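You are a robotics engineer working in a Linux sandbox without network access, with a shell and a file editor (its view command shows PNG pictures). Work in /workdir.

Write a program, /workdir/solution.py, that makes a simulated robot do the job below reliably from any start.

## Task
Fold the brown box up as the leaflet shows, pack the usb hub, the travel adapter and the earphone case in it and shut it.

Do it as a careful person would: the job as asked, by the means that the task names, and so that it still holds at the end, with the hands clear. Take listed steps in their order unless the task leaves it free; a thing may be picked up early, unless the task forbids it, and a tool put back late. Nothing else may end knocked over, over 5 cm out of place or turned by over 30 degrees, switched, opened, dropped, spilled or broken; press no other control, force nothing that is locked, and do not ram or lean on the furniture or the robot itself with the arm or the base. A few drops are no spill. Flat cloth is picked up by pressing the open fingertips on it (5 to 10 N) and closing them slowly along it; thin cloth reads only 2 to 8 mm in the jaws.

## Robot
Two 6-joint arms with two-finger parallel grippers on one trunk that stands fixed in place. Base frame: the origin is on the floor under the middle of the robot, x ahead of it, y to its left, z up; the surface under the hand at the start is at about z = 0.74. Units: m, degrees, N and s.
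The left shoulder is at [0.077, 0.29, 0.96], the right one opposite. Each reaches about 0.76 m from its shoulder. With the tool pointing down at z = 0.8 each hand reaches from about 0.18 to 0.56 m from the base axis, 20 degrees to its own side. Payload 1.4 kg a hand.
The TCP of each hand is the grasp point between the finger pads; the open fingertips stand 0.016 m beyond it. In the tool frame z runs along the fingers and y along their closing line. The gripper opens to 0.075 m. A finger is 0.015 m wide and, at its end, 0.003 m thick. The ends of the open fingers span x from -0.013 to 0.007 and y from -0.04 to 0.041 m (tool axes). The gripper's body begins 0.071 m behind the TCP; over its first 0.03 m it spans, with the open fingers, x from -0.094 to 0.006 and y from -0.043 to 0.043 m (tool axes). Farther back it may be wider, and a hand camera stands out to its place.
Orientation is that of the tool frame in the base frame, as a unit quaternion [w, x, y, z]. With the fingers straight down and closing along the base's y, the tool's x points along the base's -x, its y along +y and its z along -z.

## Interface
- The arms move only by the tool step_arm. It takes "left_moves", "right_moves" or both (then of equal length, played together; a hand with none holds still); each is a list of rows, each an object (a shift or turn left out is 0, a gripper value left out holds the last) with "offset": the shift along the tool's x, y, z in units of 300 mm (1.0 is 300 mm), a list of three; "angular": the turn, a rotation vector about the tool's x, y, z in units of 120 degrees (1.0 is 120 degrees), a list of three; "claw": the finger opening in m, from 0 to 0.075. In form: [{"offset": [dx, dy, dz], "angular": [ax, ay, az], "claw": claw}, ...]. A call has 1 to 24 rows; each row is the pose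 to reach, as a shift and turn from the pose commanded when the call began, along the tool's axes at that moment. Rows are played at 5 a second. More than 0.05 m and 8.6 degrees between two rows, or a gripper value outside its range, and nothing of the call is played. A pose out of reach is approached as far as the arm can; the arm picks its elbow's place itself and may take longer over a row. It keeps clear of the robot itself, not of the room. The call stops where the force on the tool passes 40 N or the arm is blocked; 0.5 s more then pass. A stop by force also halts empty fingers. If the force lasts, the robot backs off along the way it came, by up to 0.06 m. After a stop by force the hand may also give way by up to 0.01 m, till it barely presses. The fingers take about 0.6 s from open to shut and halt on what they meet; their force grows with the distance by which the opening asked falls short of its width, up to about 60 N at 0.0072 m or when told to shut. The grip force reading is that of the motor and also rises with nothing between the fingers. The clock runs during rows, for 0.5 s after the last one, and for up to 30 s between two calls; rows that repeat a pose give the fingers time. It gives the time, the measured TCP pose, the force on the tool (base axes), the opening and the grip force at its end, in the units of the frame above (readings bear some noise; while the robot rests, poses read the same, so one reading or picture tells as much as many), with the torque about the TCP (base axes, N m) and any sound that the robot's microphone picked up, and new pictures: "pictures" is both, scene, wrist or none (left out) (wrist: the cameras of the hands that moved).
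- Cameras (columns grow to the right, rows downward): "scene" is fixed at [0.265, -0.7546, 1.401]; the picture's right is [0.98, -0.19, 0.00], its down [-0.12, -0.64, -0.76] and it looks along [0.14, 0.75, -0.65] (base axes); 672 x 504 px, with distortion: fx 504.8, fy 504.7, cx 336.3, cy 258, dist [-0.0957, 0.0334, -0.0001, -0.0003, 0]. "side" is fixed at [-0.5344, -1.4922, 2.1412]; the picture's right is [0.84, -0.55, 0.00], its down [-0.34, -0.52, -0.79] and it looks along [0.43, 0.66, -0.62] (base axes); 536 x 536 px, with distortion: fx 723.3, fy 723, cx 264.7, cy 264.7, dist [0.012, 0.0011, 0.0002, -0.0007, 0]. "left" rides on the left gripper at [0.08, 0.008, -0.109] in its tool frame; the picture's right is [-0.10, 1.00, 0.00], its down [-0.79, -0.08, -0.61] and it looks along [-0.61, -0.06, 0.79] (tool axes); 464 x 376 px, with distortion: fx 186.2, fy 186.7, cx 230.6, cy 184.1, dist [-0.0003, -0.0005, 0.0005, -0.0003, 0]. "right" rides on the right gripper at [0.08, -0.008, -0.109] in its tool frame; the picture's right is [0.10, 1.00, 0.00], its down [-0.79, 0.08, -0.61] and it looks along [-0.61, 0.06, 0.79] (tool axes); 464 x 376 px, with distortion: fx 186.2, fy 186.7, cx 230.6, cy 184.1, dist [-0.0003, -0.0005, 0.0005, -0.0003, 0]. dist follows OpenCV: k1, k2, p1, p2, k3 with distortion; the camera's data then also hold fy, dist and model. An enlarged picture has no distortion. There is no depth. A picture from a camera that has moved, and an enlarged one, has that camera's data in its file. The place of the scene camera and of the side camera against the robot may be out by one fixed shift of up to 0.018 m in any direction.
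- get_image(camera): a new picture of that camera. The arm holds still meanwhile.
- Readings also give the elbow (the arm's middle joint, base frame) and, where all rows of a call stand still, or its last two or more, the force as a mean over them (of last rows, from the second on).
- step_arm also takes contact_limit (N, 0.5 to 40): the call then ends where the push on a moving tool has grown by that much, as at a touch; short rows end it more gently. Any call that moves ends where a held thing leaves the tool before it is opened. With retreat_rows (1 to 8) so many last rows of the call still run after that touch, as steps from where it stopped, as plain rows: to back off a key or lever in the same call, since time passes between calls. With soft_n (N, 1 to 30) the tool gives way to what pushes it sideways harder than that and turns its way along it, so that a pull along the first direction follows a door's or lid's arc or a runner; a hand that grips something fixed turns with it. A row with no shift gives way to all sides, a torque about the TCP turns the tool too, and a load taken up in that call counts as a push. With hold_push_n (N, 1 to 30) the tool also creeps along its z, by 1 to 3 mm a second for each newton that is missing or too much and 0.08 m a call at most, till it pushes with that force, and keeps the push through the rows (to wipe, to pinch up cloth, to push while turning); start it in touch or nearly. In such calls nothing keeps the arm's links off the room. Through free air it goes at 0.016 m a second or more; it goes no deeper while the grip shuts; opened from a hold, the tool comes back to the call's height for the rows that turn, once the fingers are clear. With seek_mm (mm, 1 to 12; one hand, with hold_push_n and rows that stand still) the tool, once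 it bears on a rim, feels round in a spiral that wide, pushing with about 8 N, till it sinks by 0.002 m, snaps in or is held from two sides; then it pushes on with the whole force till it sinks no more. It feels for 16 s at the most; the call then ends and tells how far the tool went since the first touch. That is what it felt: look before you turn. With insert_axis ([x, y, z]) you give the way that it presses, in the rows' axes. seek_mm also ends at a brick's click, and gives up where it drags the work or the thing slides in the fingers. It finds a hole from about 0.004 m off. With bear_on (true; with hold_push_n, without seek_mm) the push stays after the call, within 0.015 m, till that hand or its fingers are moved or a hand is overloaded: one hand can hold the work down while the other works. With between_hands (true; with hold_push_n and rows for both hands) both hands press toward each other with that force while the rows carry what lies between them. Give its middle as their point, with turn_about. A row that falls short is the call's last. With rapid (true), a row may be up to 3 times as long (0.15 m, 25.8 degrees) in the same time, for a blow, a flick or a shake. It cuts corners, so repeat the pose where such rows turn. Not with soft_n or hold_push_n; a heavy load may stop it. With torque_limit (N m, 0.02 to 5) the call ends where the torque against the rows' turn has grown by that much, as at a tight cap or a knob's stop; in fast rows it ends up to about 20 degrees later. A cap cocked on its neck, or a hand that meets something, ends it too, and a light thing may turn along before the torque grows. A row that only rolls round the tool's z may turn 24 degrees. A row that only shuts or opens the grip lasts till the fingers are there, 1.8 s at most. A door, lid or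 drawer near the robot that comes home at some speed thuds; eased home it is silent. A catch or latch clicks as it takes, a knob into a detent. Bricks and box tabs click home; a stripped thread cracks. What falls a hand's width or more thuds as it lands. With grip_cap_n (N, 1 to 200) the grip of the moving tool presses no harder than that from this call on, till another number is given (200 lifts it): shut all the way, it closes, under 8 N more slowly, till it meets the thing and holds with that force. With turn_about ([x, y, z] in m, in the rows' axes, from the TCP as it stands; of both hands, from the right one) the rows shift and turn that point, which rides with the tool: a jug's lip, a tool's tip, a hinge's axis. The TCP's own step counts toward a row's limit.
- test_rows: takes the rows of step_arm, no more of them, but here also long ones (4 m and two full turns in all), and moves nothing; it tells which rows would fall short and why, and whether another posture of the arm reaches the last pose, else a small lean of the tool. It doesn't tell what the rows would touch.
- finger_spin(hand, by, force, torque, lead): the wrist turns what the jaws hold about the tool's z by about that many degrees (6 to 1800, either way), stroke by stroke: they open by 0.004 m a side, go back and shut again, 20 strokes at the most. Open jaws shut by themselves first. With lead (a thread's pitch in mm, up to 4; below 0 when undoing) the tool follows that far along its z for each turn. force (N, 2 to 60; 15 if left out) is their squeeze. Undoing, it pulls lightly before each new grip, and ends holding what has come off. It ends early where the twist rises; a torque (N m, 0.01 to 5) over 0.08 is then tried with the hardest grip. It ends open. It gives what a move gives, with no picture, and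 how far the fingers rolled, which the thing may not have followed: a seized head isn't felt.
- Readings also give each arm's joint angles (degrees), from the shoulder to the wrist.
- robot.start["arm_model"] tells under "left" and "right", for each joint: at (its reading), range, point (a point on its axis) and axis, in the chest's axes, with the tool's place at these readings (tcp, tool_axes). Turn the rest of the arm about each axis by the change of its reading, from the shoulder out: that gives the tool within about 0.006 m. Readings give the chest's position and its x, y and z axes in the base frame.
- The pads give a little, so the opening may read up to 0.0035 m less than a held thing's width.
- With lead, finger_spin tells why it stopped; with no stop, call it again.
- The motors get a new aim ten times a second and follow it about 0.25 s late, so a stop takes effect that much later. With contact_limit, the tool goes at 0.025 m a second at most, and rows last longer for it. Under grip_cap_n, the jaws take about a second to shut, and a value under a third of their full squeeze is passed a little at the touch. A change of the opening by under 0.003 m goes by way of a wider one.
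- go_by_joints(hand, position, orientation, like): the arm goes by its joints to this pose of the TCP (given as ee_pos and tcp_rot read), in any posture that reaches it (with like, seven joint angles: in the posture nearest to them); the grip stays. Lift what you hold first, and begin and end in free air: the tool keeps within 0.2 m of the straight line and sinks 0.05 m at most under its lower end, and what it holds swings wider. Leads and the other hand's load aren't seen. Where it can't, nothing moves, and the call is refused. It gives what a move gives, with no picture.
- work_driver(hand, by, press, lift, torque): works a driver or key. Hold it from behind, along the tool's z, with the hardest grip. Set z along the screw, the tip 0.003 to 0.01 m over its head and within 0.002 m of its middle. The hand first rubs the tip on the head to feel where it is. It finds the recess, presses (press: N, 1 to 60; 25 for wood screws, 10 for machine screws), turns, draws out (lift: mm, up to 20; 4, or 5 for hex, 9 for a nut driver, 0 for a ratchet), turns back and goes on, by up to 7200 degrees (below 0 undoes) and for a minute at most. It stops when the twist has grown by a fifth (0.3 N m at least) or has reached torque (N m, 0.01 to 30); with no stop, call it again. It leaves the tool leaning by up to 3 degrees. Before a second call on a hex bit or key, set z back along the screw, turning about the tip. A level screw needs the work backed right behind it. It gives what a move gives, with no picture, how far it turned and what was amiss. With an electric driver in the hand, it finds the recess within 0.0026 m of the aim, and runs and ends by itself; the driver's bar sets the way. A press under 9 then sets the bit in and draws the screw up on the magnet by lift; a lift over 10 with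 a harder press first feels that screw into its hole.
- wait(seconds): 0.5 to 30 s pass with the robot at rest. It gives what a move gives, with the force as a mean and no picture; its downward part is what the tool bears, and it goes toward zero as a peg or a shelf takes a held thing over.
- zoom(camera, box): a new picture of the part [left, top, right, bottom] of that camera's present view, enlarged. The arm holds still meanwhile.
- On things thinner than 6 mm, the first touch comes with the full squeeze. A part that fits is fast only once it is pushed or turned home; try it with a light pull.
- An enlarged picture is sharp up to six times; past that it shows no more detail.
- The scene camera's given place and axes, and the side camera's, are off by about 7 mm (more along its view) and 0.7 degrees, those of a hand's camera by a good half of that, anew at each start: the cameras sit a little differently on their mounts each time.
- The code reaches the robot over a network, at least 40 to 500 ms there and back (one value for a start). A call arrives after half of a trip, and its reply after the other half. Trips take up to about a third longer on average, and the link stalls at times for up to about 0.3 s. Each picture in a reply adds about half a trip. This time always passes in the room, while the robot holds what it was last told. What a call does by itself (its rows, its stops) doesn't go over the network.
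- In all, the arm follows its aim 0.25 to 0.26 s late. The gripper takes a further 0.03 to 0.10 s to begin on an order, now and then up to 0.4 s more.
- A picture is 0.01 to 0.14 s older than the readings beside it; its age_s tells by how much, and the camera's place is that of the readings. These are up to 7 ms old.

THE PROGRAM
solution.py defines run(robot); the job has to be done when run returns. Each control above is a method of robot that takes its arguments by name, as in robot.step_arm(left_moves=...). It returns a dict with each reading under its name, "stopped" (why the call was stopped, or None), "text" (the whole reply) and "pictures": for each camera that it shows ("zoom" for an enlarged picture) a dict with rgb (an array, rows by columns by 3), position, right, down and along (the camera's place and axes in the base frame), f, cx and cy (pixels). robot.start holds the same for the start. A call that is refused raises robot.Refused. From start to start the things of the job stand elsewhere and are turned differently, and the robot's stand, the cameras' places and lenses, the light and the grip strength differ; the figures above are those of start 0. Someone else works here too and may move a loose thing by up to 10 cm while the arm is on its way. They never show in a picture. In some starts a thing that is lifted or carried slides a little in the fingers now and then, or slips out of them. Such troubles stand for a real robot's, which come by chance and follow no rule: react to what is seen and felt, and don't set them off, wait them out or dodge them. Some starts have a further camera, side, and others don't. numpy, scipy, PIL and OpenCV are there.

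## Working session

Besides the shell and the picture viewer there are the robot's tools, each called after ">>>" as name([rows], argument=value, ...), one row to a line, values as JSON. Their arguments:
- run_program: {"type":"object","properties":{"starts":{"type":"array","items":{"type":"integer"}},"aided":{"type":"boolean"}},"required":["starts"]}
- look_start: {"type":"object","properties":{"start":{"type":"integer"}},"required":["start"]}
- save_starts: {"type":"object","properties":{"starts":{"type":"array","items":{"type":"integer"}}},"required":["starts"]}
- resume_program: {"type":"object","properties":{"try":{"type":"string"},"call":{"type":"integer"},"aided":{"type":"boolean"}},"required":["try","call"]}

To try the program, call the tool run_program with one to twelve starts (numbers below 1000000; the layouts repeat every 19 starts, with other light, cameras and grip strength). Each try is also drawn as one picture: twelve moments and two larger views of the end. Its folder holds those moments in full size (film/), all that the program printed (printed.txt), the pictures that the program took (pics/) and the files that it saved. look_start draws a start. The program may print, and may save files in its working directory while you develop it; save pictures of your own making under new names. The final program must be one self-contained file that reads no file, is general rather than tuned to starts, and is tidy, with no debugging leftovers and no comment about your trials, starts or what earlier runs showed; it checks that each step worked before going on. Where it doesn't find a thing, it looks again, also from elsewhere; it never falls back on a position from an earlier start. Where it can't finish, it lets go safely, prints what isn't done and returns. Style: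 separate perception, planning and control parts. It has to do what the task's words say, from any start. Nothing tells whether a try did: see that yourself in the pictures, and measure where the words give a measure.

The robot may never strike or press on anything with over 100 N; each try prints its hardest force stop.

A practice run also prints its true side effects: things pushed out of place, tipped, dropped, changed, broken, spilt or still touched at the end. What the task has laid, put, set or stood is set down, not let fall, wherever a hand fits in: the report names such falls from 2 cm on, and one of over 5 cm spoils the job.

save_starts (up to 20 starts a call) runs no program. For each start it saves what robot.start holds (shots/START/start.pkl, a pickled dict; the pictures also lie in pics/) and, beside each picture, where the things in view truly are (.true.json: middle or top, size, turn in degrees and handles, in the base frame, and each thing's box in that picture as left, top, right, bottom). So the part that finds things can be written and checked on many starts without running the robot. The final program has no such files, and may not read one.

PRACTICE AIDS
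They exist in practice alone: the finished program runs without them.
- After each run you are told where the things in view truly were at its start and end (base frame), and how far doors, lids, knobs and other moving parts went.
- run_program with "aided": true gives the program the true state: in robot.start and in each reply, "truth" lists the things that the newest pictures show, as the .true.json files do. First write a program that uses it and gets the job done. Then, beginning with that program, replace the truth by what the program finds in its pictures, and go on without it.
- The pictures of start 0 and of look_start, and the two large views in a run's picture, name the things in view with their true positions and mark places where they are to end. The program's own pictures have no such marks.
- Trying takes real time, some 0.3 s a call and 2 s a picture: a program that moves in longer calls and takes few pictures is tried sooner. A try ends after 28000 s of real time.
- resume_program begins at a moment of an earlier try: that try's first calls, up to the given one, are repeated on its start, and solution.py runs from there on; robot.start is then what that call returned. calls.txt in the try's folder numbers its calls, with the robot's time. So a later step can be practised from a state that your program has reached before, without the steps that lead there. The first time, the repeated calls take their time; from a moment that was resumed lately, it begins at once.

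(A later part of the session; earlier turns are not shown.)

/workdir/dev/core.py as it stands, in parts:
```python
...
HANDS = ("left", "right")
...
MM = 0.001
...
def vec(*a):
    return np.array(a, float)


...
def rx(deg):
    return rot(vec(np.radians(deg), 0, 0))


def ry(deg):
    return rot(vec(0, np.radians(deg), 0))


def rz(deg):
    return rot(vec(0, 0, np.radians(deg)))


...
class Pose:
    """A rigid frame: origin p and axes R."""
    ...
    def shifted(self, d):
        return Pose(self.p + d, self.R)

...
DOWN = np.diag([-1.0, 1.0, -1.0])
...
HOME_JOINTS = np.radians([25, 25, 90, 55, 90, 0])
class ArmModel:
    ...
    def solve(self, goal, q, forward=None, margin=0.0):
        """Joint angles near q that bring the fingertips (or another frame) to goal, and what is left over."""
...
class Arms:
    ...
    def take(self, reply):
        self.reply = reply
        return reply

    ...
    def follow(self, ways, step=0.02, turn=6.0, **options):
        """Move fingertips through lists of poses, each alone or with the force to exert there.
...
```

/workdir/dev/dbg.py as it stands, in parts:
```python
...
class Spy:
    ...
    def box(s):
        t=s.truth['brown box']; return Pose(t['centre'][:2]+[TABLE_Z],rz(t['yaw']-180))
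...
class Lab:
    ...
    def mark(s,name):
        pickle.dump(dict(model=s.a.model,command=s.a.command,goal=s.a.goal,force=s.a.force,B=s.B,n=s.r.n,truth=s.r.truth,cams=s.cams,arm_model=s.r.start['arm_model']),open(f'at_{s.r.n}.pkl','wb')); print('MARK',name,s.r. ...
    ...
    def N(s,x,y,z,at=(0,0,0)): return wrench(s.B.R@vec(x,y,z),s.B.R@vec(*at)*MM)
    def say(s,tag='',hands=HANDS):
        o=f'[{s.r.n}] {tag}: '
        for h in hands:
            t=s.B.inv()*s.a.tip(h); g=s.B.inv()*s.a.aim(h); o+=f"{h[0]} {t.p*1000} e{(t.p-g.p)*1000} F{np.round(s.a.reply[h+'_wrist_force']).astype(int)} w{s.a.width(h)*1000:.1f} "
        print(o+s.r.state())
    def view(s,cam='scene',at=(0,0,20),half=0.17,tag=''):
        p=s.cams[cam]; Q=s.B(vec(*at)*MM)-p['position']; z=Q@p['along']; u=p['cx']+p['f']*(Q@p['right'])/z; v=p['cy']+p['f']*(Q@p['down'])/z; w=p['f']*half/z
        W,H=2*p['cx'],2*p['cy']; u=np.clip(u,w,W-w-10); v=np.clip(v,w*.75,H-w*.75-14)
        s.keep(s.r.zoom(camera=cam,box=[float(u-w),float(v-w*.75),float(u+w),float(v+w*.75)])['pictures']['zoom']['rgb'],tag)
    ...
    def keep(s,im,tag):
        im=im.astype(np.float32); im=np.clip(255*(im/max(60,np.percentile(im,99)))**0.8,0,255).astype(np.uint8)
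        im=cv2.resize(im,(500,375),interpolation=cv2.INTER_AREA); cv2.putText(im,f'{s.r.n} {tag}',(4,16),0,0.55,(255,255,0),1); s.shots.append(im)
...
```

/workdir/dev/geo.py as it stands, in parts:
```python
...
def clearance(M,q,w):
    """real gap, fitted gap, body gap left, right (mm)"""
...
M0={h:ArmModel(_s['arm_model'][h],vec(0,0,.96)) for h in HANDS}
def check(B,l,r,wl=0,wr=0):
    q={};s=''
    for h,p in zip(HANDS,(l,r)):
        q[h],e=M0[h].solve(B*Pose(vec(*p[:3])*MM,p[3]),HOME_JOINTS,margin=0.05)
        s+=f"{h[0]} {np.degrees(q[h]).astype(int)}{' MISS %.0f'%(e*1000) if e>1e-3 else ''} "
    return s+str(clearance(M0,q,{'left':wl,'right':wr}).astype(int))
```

View /workdir/pics/last.png

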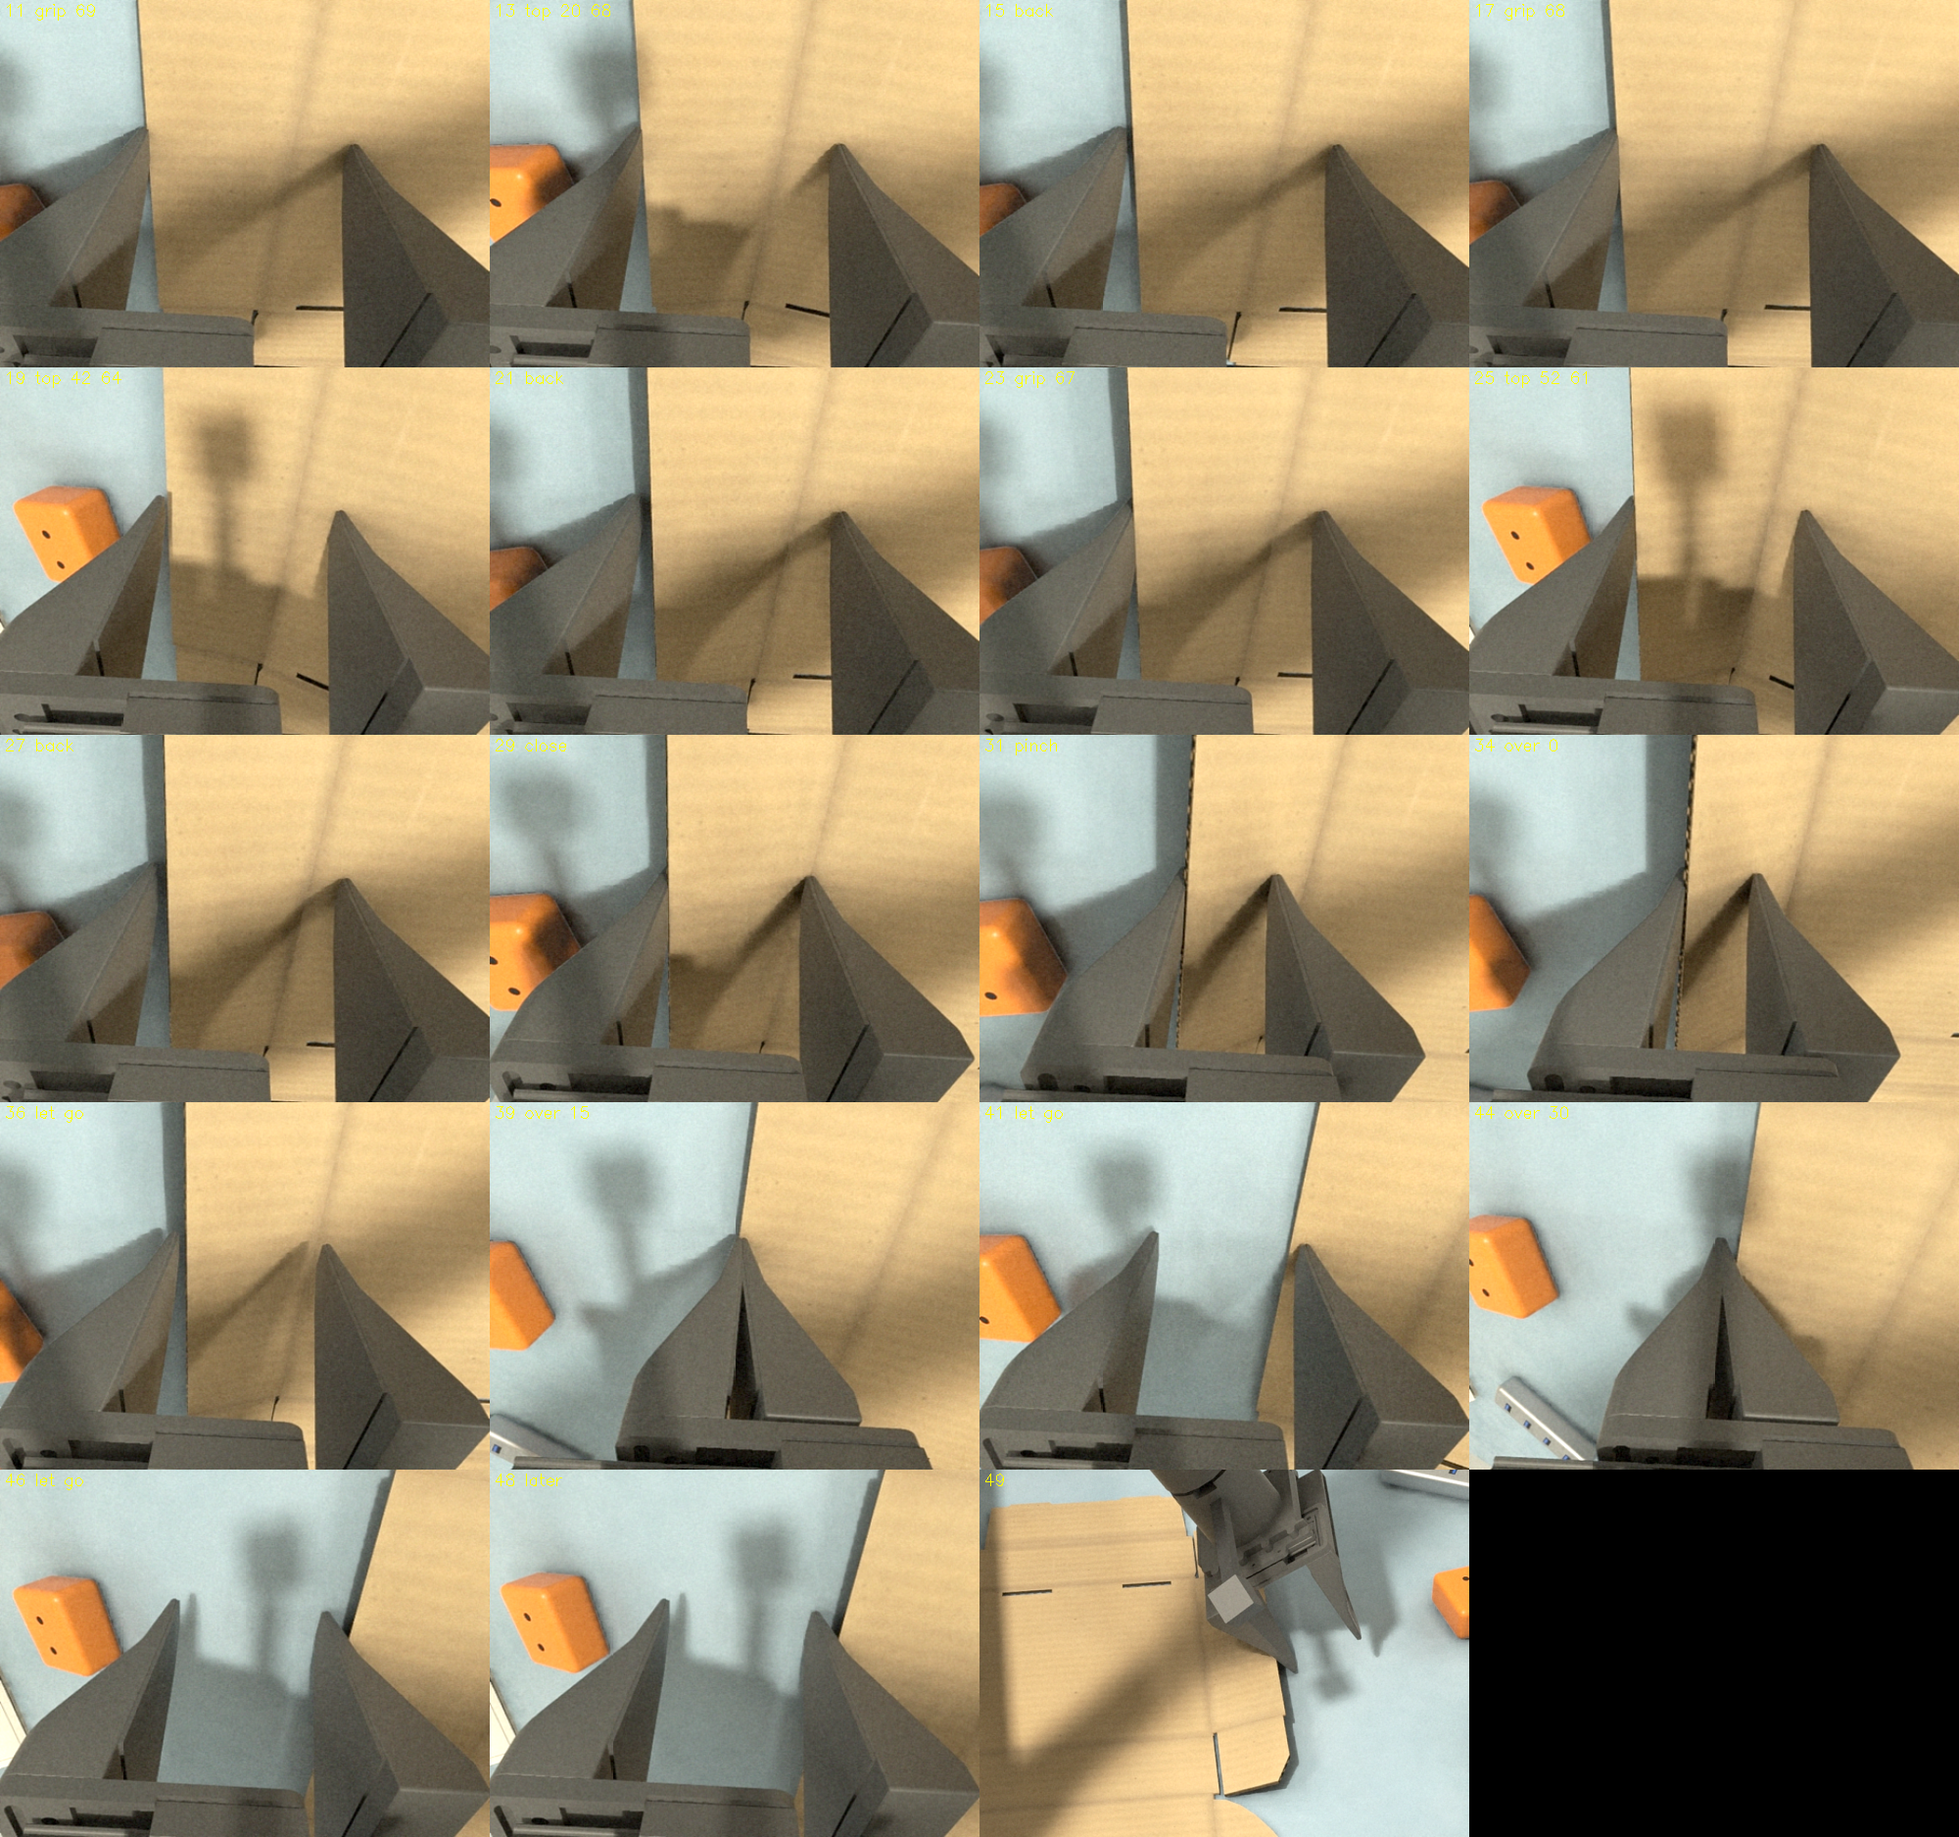

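```bash
cd /workdir/dev; cat > t.py <<'E'
from geo import *
B=Pose(vec(.357,-.037,.74),rz(-6))
for X,z in ((135,8),(100,30),(60,30),(40,5)):
    print(check(B,(-55,50,3,rx(-28)@rz(-110)@DOWN),(X,-50,z,rx(20)@rz(90)@DOWN)))
E
python3 t.py
cat > exp.py <<'E'
from dbg import *
@guarded
def run(robot,keep):
    L=Lab(robot,resume='/workdir/runs/029_start0/at_27.pkl'); keep.append(L); a=L.a
    P=L.P;N=L.N; h='right'
    Y=-50; R=rx(20)@rz(90)@DOWN; RL=rx(-28)@rz(-110)@DOWN
    a.follow({h:[P(105,-20,2,rz(90)@DOWN),P(105,-20,40,rz(90)@DOWN),P(130,Y,50,R)]}); a.follow({h:P(140,Y,40,R)},claw={h:0},grip_cap_n=200)
    a.follow({'left':[P(-55,80,80,RL),P(-55,50,10,RL)]},claw={'left':0})
    a.follow({'left':[P(-55,50,3,RL),(P(-55,50,2,RL),N(0,0,-18))]},step=0.004)
    L.mark('hold')
    def ang(tag):
        L.view(at=(80,0,20),half=0.13,tag=tag); L.say(tag,[h])
    def tip(th):
        t=np.radians(th)
        if th<=60: return P(81.5+50*np.cos(t),Y,max(3,50*np.sin(t)-12),R),N(-4,0,2*np.cos(t))
        r=38; n=vec(np.sin(t),0,-np.cos(t)); p=vec(81.5,Y,1.5)+r*vec(np.cos(t),0,np.sin(t))+3.5*n
        if th<90: p[0]=81.5+50*np.cos(t)+6
        return P(*p,R),N(*(-4*n))
    a.follow({h:[P(140,Y,4,R)]})
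    for top in (60,90,120,150,175):
        a.follow({h:[tip(t) for t in range(20,top+1,5)]},step=0.006); ang('top %d'%top)
        a.follow({h:[tip(t)[0].shifted(vec(.008,0,0)) for t in range(top,10,-10)]},step=0.01); ang('back')
        L.mark('x')
    a.take(L.r.wait(seconds=30)); ang('later')
E
```

```text
l [ 44  29 125   6  68 -68] r [ 22  50  81  38  72 -59] [120 106  44 234]
l [ 44  29 125   6  68 -68] r [ 25  42  91  35  72 -57] [ 95  84  44 205]
l [ 44  29 125   6  68 -68] r [ 28  35 103  29  73 -54] [ 70  58  44 165]
l [ 44  29 125   6  68 -68] r [ 29  36 109  22  73 -52] [ 54  55  44 145]
```

>>> resume_program(try="029_start0", call=27, aided=true)

```text
start 0: the program ran to its end; ended at 140 s after 31 calls; force stops 0; side effects: kit box is still touched; picture: runs/030_start0/film.png
truly, at the start (base frame, m): brown box middle [0.357, -0.037, 0.741], turned 174.0 degrees; usb hub middle [0.577, 0.141, 0.749], turned -31.0 degrees; brown box inside top [0.357, -0.039, 0.743], turned 174.0 degrees; travel adapter middle [0.551, -0.027, 0.754], turned 99.0 degrees; earphone case middle [0.551, -0.166, 0.752], turned 84.0 degrees; brown box right front ear middle [0.262, 0.085, 0.741], turned to -0.0 degrees (shut 90.0, open 0.0); brown box back wall middle [0.346, -0.149, 0.741], turned to -0.0 degrees (shut 90.0, open 0.0); brown box inner wall middle [0.374, 0.131, 0.741], turned to -0.0 degrees (shut 90.0, open 0.0); brown box wall top middle [0.371, 0.103, 0.741], turned to -0.0 degrees (shut 90.0, open 0.0); brown box right back ear middle [0.239, -0.138, 0.741], turned to 0.0 degrees (shut 90.0, open 0.0); brown box front wall middle [0.368, 0.074, 0.741], turned to -0.0 degrees (shut 90.0, open 0.0); brown box lid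 middle [0.335, -0.256, 0.741], turned to 0.0 degrees (shut 90.0, open 0.0); brown box right lid wing middle [0.238, -0.249, 0.741], turned to 0.0 degrees (shut 90.0, open 0.0); brown box right side middle [0.25, -0.027, 0.741], turned to -0.0 degrees (shut 90.0, open 0.0); brown box left back ear middle [0.452, -0.159, 0.741], turned to 0.0 degrees (shut 90.0, open 0.0); brown box left lid wing middle [0.431, -0.269, 0.741], turned to 0.0 degrees (shut 90.0, open 0.0)
truly, at the end (base frame, m): brown box middle [0.35, -0.044, 0.741], turned 169.0 degrees; usb hub middle [0.577, 0.141, 0.749], turned -31.0 degrees; brown box inside top [0.35, -0.046, 0.743], turned 169.0 degrees; travel adapter middle [0.551, -0.027, 0.754], turned 99.0 degrees; earphone case middle [0.551, -0.166, 0.752], turned 84.0 degrees; brown box left side middle [0.441, -0.063, 0.765], turned to 64.8 degrees (shut 90.0, open 0.0); brown box right front ear middle [0.267, 0.087, 0.742], turned to 0.2 degrees (shut 90.0, open 0.0); brown box right side middle [0.245, -0.023, 0.742], turned to 0.2 degrees (shut 90.0, open 0.0); brown box front wall middle [0.372, 0.066, 0.742], turned to 0.3 degrees (shut 90.0, open 0.0); brown box left back ear middle [0.419, -0.172, 0.765], turned to 0.2 degrees (shut 90.0, open 0.0); brown box wall top middle [0.378, 0.094, 0.742], turned to -0.0 degrees (shut 90.0, open 0.0); brown box inner wall middle [0.383, 0.122, 0.742], turned to -0.0 degrees (shut 90.0, open 0.0); brown box left front ear middle [0.463, 0.048, 0.765], turned to -0.0 degrees (shut 90.0, open 0.0); brown box back wall middle [0.328, -0.154, 0.742], turned to 0.0 degrees (shut 90.0, open 0.0); brown box right back ear middle [0.223, -0.133, 0.742], turned to 0.0 degrees (shut 90.0, open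 0.0); brown box left lid wing middle [0.401, -0.282, 0.742], turned to 0.0 degrees (shut 90.0, open 0.0)
truly, parts that move: brown box right front ear turns from 90 (shut) to 0 (open) degrees: -0 at the start, -0 to 0.2 on the way, 0.2 at the end; brown box back wall turns from 90 (shut) to 0 (open) degrees: -0 at the start, -0 to 0.3 on the way, 0 at the end; brown box inner wall turns from 90 (shut) to 0 (open) degrees: -0 at the start, -0 to -0 on the way, -0 at the end; brown box wall top turns from 90 (shut) to 0 (open) degrees: -0 at the start, -0 to -0 on the way, -0 at the end; brown box right back ear turns from 90 (shut) to 0 (open) degrees: 0 at the start, 0 to 0 on the way, 0 at the end; brown box front wall turns from 90 (shut) to 0 (open) degrees: -0 at the start, -0 to 0.4 on the way, 0.3 at the end; brown box lid turns from 90 (shut) to 0 (open) degrees: 0 at the start, -0.3 to 0 on the way, -0.2 at the end; brown box right lid wing turns from 90 (shut) to 0 (open) degrees: 0 at the start, 0 to 0 on the way, 0 at the end
MARK hold 32
[35] top 60: r [113.6 -56.   30.5] e[ 7.1 -6.  -0.8] F[ 6 -1 -1] w0.0 box [0.356, -0.039, 0.741] -7 tilt 0 Ls=56
[37] back: r [137.  -49.9   7.1] e[ 0.5 -0.7  1.9] F[-3 -1  1] w0.0 box [0.356, -0.039, 0.741] -7 tilt 0 Ls=26
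MARK x 37
[39] top 90: r [ 81.8 -53.6  35.1] e[-3.2 -3.6 -4.4] F[5 0 0] w0.0 box [0.354, -0.041, 0.741] -9 tilt 0 Ls=90
[41] back: r [136.1 -50.2   6.7] e[-0.3 -1.   1.6] F[-3 -1  0] w0.0 box [0.354, -0.041, 0.741] -9 tilt 0 Ls=44
MARK x 41
[44] top 120: r [ 68.6 -56.7  29.5] e[ 3.1 -6.7 -6.7] F[ 6  0 -1] w0.0 box [0.35, -0.044, 0.741] -11 tilt 0 Ls=101
[46] back: r [137.2 -50.8   6.5] e[ 0.7 -1.7  1.4] F[-2  0  0] w0.0 box [0.35, -0.044, 0.741] -11 tilt 0 Ls=55
MARK x 46
[49] top 150: r [ 63.6 -50.8  27.7] e[13.3 -0.8  4.2] F[ 6 -1  3] w0.0 box [0.35, -0.044, 0.741] -11 tilt 0 Ls=112
[51] back: r [139.8 -48.9   9.1] e[3.3 0.2 4. ] F[-2 -1  1] w0.0 box [0.35, -0.044, 0.741] -11 tilt 0 Ls=62
MARK x 51
[54] top 175: r [ 70.1 -50.2  13.7] e[26.1 -0.2  5.4] F[ 2 -1  5] w0.0 box [0.35, -0.044, 0.741] -11 tilt 0 Ls=109
[56] back: r [138.1 -50.4   5.4] e[ 0.4 -1.2  2.4] F[-2 -1 -1] w0.0 box [0.35, -0.044, 0.741] -11 tilt 0 Ls=65
MARK x 56
[58] later: r [142.9 -50.8   5.3] e[ 5.1 -1.6  2.3] F[-1  0  0] w0.0 box [0.35, -0.044, 0.741] -11 tilt 0 Ls=65
```

View /workdir/pics/last.png

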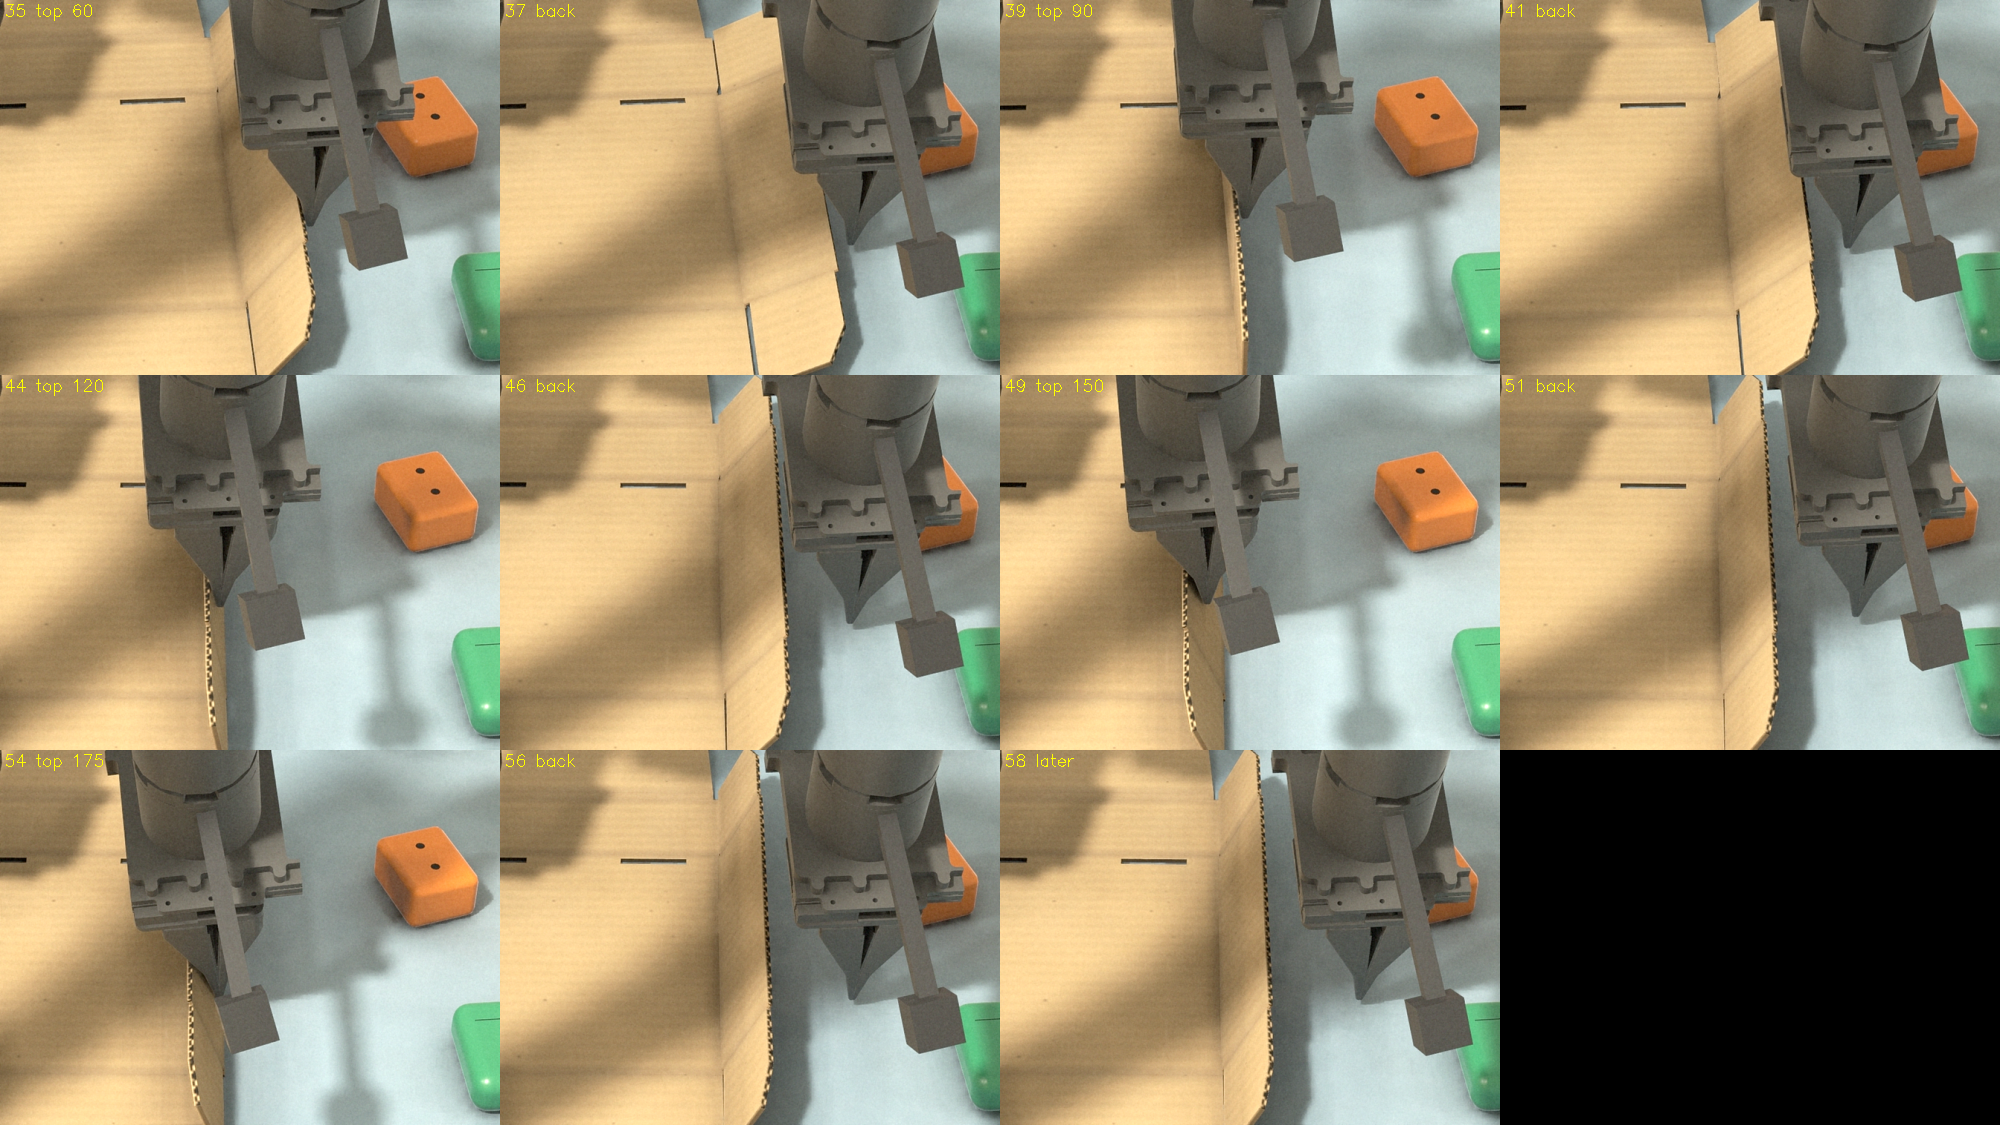

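```bash
cd /workdir/dev; cat > exp.py <<'E'
from dbg import *
@guarded
def run(robot,keep):
    L=Lab(robot,resume='/workdir/runs/030_start0/at_56.pkl'); keep.append(L); a=L.a
    P=L.P;N=L.N; h='right'; L.B=L.r.box()
    Y=-40; R=rx(15)@rz(90)@DOWN
    def ang(tag):
        L.view(at=(80,0,20),half=0.13,tag=tag); L.say(tag,[h])
    def tip(th,f=6):
        t=np.radians(th)
        r=42; n=vec(np.sin(t),0,-np.cos(t)); p=vec(81.5,Y,1.5)+r*vec(np.cos(t),0,np.sin(t))+3.5*n
        if th<90: p[0]=81.5+50*np.cos(t)+5
        return P(*p,R),N(*(-f*n))
    a.follow({h:[P(125,Y,35,R)]})
    for top,f,hold in ((130,5,0),(130,5,20),(150,6,0),(175,8,0)):
        a.follow({h:[tip(t,f) for t in range(70,top+1,5)]},step=0.006); ang('top %d'%top)
        if hold: a.take(L.r.wait(seconds=hold)); ang('held')
        a.follow({h:[tip(t)[0].shifted(vec(.008,0,0)) for t in range(top,60,-10)]},step=0.01); ang('back')
        L.B=L.r.box()
    a.take(L.r.wait(seconds=30)); ang('later')
E
```

```text
(no output)
```

>>> resume_program(try="030_start0", call=56, aided=true)

```text
start 0: the program ran to its end; ended at 197 s after 22 calls; force stops 0; side effects: kit box is still touched; kit box left side is still touched; picture: runs/031_start0/film.png
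truly, at the start (base frame, m): brown box middle [0.357, -0.037, 0.741], turned 174.0 degrees; usb hub middle [0.577, 0.141, 0.749], turned -31.0 degrees; brown box inside top [0.357, -0.039, 0.743], turned 174.0 degrees; travel adapter middle [0.551, -0.027, 0.754], turned 99.0 degrees; earphone case middle [0.551, -0.166, 0.752], turned 84.0 degrees; brown box right front ear middle [0.262, 0.085, 0.741], turned to -0.0 degrees (shut 90.0, open 0.0); brown box back wall middle [0.346, -0.149, 0.741], turned to -0.0 degrees (shut 90.0, open 0.0); brown box inner wall middle [0.374, 0.131, 0.741], turned to -0.0 degrees (shut 90.0, open 0.0); brown box wall top middle [0.371, 0.103, 0.741], turned to -0.0 degrees (shut 90.0, open 0.0); brown box right back ear middle [0.239, -0.138, 0.741], turned to 0.0 degrees (shut 90.0, open 0.0); brown box front wall middle [0.368, 0.074, 0.741], turned to -0.0 degrees (shut 90.0, open 0.0); brown box lid middle [0.335, -0.256, 0.741], turned to 0.0 degrees (shut 90.0, open 0.0); brown box right lid wing middle [0.238, -0.249, 0.741], turned to 0.0 degrees (shut 90.0, open 0.0); brown box right side middle [0.25, -0.027, 0.741], turned to -0.0 degrees (shut 90.0, open 0.0); brown box left back ear middle [0.452, -0.159, 0.741], turned to 0.0 degrees (shut 90.0, open 0.0); brown box left lid wing middle [0.431, -0.269, 0.741], turned to 0.0 degrees (shut 90.0, open 0.0)
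truly, at the end (base frame, m): brown box middle [0.35, -0.045, 0.741], turned 168.0 degrees; usb hub middle [0.577, 0.141, 0.749], turned -31.0 degrees; brown box inside top [0.349, -0.047, 0.743], turned 168.0 degrees; travel adapter middle [0.551, -0.027, 0.754], turned 99.0 degrees; earphone case middle [0.551, -0.166, 0.752], turned 84.0 degrees; brown box left side middle [0.445, -0.065, 0.761], turned to 50.7 degrees (shut 90.0, open 0.0); brown box right front ear middle [0.268, 0.087, 0.742], turned to 0.2 degrees (shut 90.0, open 0.0); brown box left back ear middle [0.424, -0.175, 0.76], turned to -5.1 degrees (shut 90.0, open 0.0); brown box right side middle [0.245, -0.023, 0.742], turned to 0.2 degrees (shut 90.0, open 0.0); brown box front wall middle [0.373, 0.065, 0.742], turned to 0.2 degrees (shut 90.0, open 0.0); brown box wall top middle [0.379, 0.093, 0.742], turned to -0.0 degrees (shut 90.0, open 0.0); brown box inner wall middle [0.384, 0.121, 0.742], turned to -0.0 degrees (shut 90.0, open 0.0); brown box back wall middle [0.326, -0.155, 0.741], turned to 0.0 degrees (shut 90.0, open 0.0); brown box left front ear middle [0.47, 0.044, 0.76], turned to -5.0 degrees (shut 90.0, open 0.0); brown box right back ear middle [0.222, -0.133, 0.742], turned to 0.1 degrees (shut 90.0, open 0.0); brown box left lid wing middle [0.398, -0.283, 0.742], turned to 0.0 degrees (shut 90.0, open 0.0)
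truly, parts that move: brown box right front ear turns from 90 (shut) to 0 (open) degrees: -0 at the start, -0 to 0.2 on the way, 0.2 at the end; brown box back wall turns from 90 (shut) to 0 (open) degrees: -0 at the start, -0 to 0.3 on the way, 0 at the end; brown box inner wall turns from 90 (shut) to 0 (open) degrees: -0 at the start, -0 to -0 on the way, -0 at the end; brown box wall top turns from 90 (shut) to 0 (open) degrees: -0 at the start, -0 to -0 on the way, -0 at the end; brown box right back ear turns from 90 (shut) to 0 (open) degrees: 0 at the start, 0 to 0.1 on the way, 0.1 at the end; brown box front wall turns from 90 (shut) to 0 (open) degrees: -0 at the start, -0 to 0.4 on the way, 0.2 at the end; brown box lid turns from 90 (shut) to 0 (open) degrees: 0 at the start, -0.3 to 0 on the way, -0.1 at the end; brown box right lid wing turns from 90 (shut) to 0 (open) degrees: 0 at the start, 0 to 0 on the way, 0 at the end
[59] top 130: r [ 50.4 -47.7  34.4] e[-6.7 -7.6 -1.6] F[5 0 4] w0.0 box [0.35, -0.044, 0.741] -11 tilt 0 Ls=136 Lfe=-3 Lbe=-3
[61] back: r [112.2 -40.1  42.1] e[ 0.7 -1.6  2.3] F[-3  0  1] w0.0 box [0.35, -0.044, 0.741] -11 tilt 0 Ls=74 Lfe=-1 Lbe=-1
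[63] top 130: r [ 48.9 -47.1  35.1] e[-8.3 -7.1 -0.9] F[5 0 3] w0.0 box [0.35, -0.044, 0.741] -11 tilt 0 Ls=137 Lfe=-4 Lbe=-4
[65] held: r [ 48.7 -47.4  35.1] e[-8.5 -7.4 -0.8] F[4 0 2] w0.0 box [0.35, -0.045, 0.741] -12 tilt 0 Ls=137 Lfe=-4 Lbe=-4
[67] back: r [112.3 -40.   42.5] e[ 0.8 -1.6  2.7] F[-2 -1  0] w0.0 box [0.35, -0.045, 0.741] -12 tilt 0 Ls=81 Lfe=-1 Lbe=-1
[69] top 150: r [ 45.1 -48.8  29.1] e[-1.8 -8.8  3.6] F[ 3 -1 14] w0.0 box [0.349, -0.045, 0.741] -12 tilt 0 Ls=145 Lfe=-21 Lbe=-21
[71] back: r [112.2 -39.2  41.5] e[ 0.8 -0.9  1.7] F[-3 -1  1] w0.0 box [0.349, -0.045, 0.741] -12 tilt 0 Ls=84 Lfe=-9 Lbe=-9
[74] top 175: r [  3.9 -63.4   1.2] e[-36.1 -23.4  -7.4] F[-2  0 13] w0.0 box [0.349, -0.045, 0.741] -12 tilt 0 Ls=84 Lfe=-9 Lbe=-9
[76] back: r [108.7 -38.7  39.7] e[-6.8 -0.4  1.6] F[-3  0  1] w0.0 box [0.349, -0.045, 0.741] -12 tilt 0 Ls=53 Lfe=-5 Lbe=-6
[78] later: r [111.3 -39.2  40. ] e[-4.1 -0.8  1.9] F[-2  0  1] w0.0 box [0.35, -0.045, 0.741] -12 tilt 0 Ls=51 Lfe=-5 Lbe=-5
```

```bash
cd /workdir/dev; cat > t.py <<'E'
from geo import *
B=Pose(vec(.36,.04,.74),rz(0))
print('far side, right works')
for Y in (-30,0):
  for X,z in ((140,3),(85,42),(50,33)):
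    print(Y,X,check(B,(-55,Y+20,3,rx(-28)@rz(-90)@DOWN),(X,Y,z,rx(18)@rz(90)@DOWN)))
print('far side, left works')
for Y in (0,30):
  for X,z in ((140,3),(85,42),(50,33)):
    print(Y,X,check(B,(X,Y,z,rx(-18)@rz(-90)@DOWN),(-55,Y-20,3,rx(28)@rz(90)@DOWN)))
print('near side, left works')
for Y in (0,30):
  for X,z,l in ((-140,3,12),(-85,42,0),(-50,33,0)):
    print(Y,X,check(B,(X,Y,z,ry(l)@rx(-18)@rz(-90)@DOWN),(50,Y-20,3,rx(28)@rz(90)@DOWN)))
print('bites')
for h,yaw,Y in (('left',-90,40),('left',-90,60),('right',90,-40),('right',90,-60)):
    for X,rolls in ((100,(2.5,-25)),(-100,(-2.5,25))):
        o=[]
        for r in rolls:
            q,e=M0[h].solve(B*Pose(vec(X,Y,0)*MM,ry(r)@rz(yaw)@DOWN),HOME_JOINTS,margin=.05); o.append(f"{np.degrees(q).astype(int)} {e*1000:.0f}")
        print(h,yaw,X,Y,*o)
print('front ears')
for X,Y in ((105,125),(40,83),(65,45),(-105,125),(-40,83),(-65,45)):
    print(X,Y,check(B,(X,Y,33,rx(-12)@rz(65)@DOWN),(0,-55,3,rx(30)@rz(90)@DOWN),0,.075))
print('back ears')
for X,Y in ((105,125),(40,83),(65,45),(-105,125),(-40,83),(-65,45)):
    print(X,-Y,check(B,(0,55,3,rx(-30)@rz(-90)@DOWN),(X,-Y,33,rx(12)@rz(-65)@DOWN),.075,0))
print('front')
for Y,z,l in ((200,3,-30),(100,90,0),(60,55,0),(82,15,0)):
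    print(Y,check(B,(0,Y,z,rx(l)@DOWN),(0,-65,3,rx(30)@rz(90)@DOWN),.045,.075))
E
python3 t.py
```

```text
far side, right works
-30 140 l [ 42  29 125   5  69 -44] r [ 33  70  43  55  75 -54] [ 58  68  60 198]
-30 85 l [ 42  29 125   5  69 -44] r [ 37  53  68  47  75 -51] [ 24  28  60 200]
-30 50 l [ 42  29 125   5  69 -44] r [ 40  47  81  39  76 -48] [ -5   0  60 165]
0 140 l [ 38  26 130   4  68 -48] r [ 36  76  42  62  75 -52] MISS 87 [ 46  52  60 174]
0 85 l [ 38  26 130   4  68 -48] r [ 40  57  59  50  76 -48] [ 21  27  60 200]
0 50 l [ 38  26 130   4  68 -48] r [ 42  51  73  42  76 -45] [ -7   0  60 165]
far side, left works
0 140 l [ 29  62  60  48  74 -59] r [ 48  34 116   7  71 -38] [ 83  57 217  60]
0 85 l [ 32  46  80  43  74 -56] r [ 48  34 116   7  71 -38] [ 45  21 200  60]
0 50 l [ 35  41  92  35  75 -53] r [ 48  34 116   7  71 -38] [ 14  -7 165  60]
30 140 l [ 26  58  67  46  73 -62] r [ 51  37 110   9  72 -35] [ 83  57 224  60]
30 85 l [ 29  43  85  41  74 -59] r [ 51  37 110   9  72 -35] [ 46  21 200  60]
30 50 l [ 31  38  97  34  74 -57] r [ 51  37 110   9  72 -35] [ 15  -8 165  60]
near side, left works
0 -140 l [ 51  28 125  19  69 -35] r [ 37  47  91  23  68 -48] [ 31  29   0 165]
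0 -85 l [ 48  21 122  21  78 -39] r [ 37  47  91  23  68 -48] [  0   4  33 165]
0 -50 l [ 44  27 116  23  77 -44] r [ 37  47  91  23  68 -48] [-23 -15  65 165]
30 -140 l [ 47  25 131  18  69 -39] r [ 40  50  84  25  69 -45] [ 31  30   0 165]
30 -85 l [ 45  17 128  20  77 -43] r [ 40  50  84  25  69 -45] [  0   5  33 165]
30 -50 l [ 40  23 121  22  76 -47] r [ 40  50  84  25  69 -45] [-20 -13  65 165]
bites
left -90 100 40 [ 32  61  62  57  88 -57] 0 [ 39  45 101  13 105 -53] 0
left -90 -100 40 [ 53  31 120  26  92 -36] 0 [ 43  47  96  54  73 -49] 0
left -90 100 60 [ 30  59  68  55  88 -59] 0 [ 37  43 105  10 104 -55] 0
left -90 -100 60 [ 51  29 125  24  91 -38] 0 [ 41  45 100  52  73 -51] 0
right 90 100 -40 [ 40  78  42  76  88 -49] 100 [ 46  55  81  26 107 -46] 0
right 90 -100 -40 [ 60  42 100  35  92 -29] 0 [ 51  57  75  62  70 -41] 0
right 90 100 -60 [ 38  73  42  69  88 -51] 26 [ 45  52  86  22 107 -47] 0
right 90 -100 -60 [ 59  39 106  33  92 -30] 0 [ 49  54  81  60  71 -43] 0
front ears
105 125 l [ 7 45 88 44 78 72] r [ 37  36 112  11  66 -48] [ 83  94 233  96]
40 83 l [ 15  35 107  33  78  80] r [ 37  36 112  11  66 -48] [ 58  57 168  96]
65 45 l [19 41 96 37 78 85] r [ 37  36 112  11  66 -48] [ 17  14 193  96]
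-105 125 l [ 15  10 146  19  78  80] r [ 37  36 112  11  66 -48] [118 116  23  96]
-40 83 l [ 19  22 129  24  78  85] r [ 37  36 112  11  66 -48] [61 81 88 96]
-65 45 l [ 28  21 131  21  79  94] r [ 37  36 112  11  66 -48] [39 59 63 96]
back ears
105 -125 l [ 26  30 122  11  63 -59] r [18 48 83 44 78 83] [ 83 100  96 233]
40 -83 l [ 26  30 122  11  63 -59] r [26 39 99 35 79 92] [ 64  56  96 168]
65 -45 l [ 26  30 122  11  63 -59] r [29 47 85 41 79 95] [ 22  26  96 193]
-105 -125 l [ 26  30 122  11  63 -59] r [ 32  15 140  17  79  98] [118 116  96  23]
-40 -83 l [ 26  30 122  11  63 -59] r [ 32  27 120  25  79  98] [61 80 96 88]
-65 -45 l [ 26  30 122  11  63 -59] r [ 40  28 120  23  80 106] [39 59 96 63]
front
200 l [ -5  38 114  29  60  -5] r [ 36  35 114  11  66 -49] [197 197  66  96]
100 l [24 29 98 51 90 24] r [ 36  35 114  11  66 -49] [ 72  82 117  96]
60 l [30 36 96 47 90 30] r [ 36  35 114  11  66 -49] [25 47 90 96]
82 l [ 27  39 101  38  90  27] r [ 36  35 114  11  66 -49] [47 71 69 96]
```

```bash
cd /workdir/dev; cat >> geo.py <<'E'
def worst(B,ls,rs,wl=0,wr=0):
    """least gaps over lists of poses; misses"""
    Q={};miss=0
    for h,ps in zip(HANDS,(ls,rs)):
        Q[h]=[]
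        for p in ps:
            q,e=M0[h].solve(B*Pose(vec(*p[:3])*MM,p[3]),HOME_JOINTS,margin=0.05); Q[h].append(q); miss=max(miss,e)
    n=max(len(ls),len(rs))
    c=np.min([clearance(M0,{h:Q[h][min(i,len(Q[h])-1)] for h in HANDS},{'left':wl,'right':wr}) for i in range(n)],0)
    return f"{c.astype(int)}{' MISS %.0f'%(miss*1000) if miss>1e-3 else ''}"
E
cat > t.py <<'E'
from geo import *
B=Pose(vec(.37,.04,.74),rz(0))
far=[(X,40,z,rx(-22)@rz(-90)@DOWN) for X,z in ((140,3),(85,42),(48,33))]
near=[(X,40,z,ry(l)@rx(-22)@rz(-90)@DOWN) for X,z,l in ((-140,3,15),(-85,42,0),(-48,33,-5))]
for name,W,s in (('far',far,-1),('near',near,1)):
  for yaw,lean,w in ((90,30,0),(90,30,.075),(120,30,0),(60,30,0),(0,28,0),(140,28,0)):
    print(name,yaw,w,*[f"{X},{Y}:"+worst(B,W,[(s*X,Y,3,rx(lean)@rz(yaw)@DOWN)],0,w) for X,Y in (((55,10),(55,-20),(55,-40),(70,10)) if w==0 else ((20,-20),(20,-40),(20,-60),(35,-20)))])
E
python3 t.py
```

```text
far 90 0 55,10:[ 28   3 173  70] 55,-20:[ 45  26 173  70] 55,-40:[ 54  33 173  70] 70,10:[ 40  14 173  55]
far 90 0.075 20,-20:[ -4   5 173  86] 20,-40:[ -3   3 173  86] 20,-60:[  0  18 173  86] 35,-20:[  9  11 173  71]
far 120 0 55,10:[ 46  22 173  41] 55,-20:[ 54  41 173  41] 55,-40:[ 61  45 173  41] 70,10:[ 61  35 173  26]
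far 60 0 55,10:[  6  -4 173  84] 55,-20:[ 21   3 173  84] 55,-40:[ 24  10 173  84] 70,10:[ 16   1 173  70]
far 0 0 55,10:[  8   0 173  21] 55,-20:[ 26  16 173  21] 55,-40:[ 42  33 173  21] 70,10:[ 15   5 173   6]
far 140 0 55,10:[ 53  31 173  26] 55,-20:[ 60  46 173  26] 55,-40:[ 65  49 173  26] 70,10:[ 65  46 173  23]
near 90 0 55,10:[ 14  21  11 180] 55,-20:[ 39  30  11 180] 55,-40:[ 57  38  11 180] 70,10:[ 21  28  11 195]
near 90 0.075 20,-20:[  0   3  11 125] 20,-40:[  2  18  11 125] 20,-60:[  5  28  11 125] 35,-20:[ 12  12  11 140]
near 120 0 55,10:[ 11  15  11 151] 55,-20:[ 26  11  11 151] 55,-40:[ 30  21  11 151] 70,10:[ 15  22  11 166]
near 60 0 55,10:[ 29  35  11 191] 55,-20:[ 52  52  11 191] 55,-40:[ 68  59  11 191] 70,10:[ 38  43  11 205]
near 0 0 55,10:[  6  44  11 131] 55,-20:[ 34  65  11 131] 55,-40:[ 53  84  11 131] 70,10:[ 14  38  11 146]
near 140 0 55,10:[  4   7  11 133] 55,-20:[ 16   1  11 133] 55,-40:[ 24  12  11 133] 70,10:[ 13  15  11 148]
```

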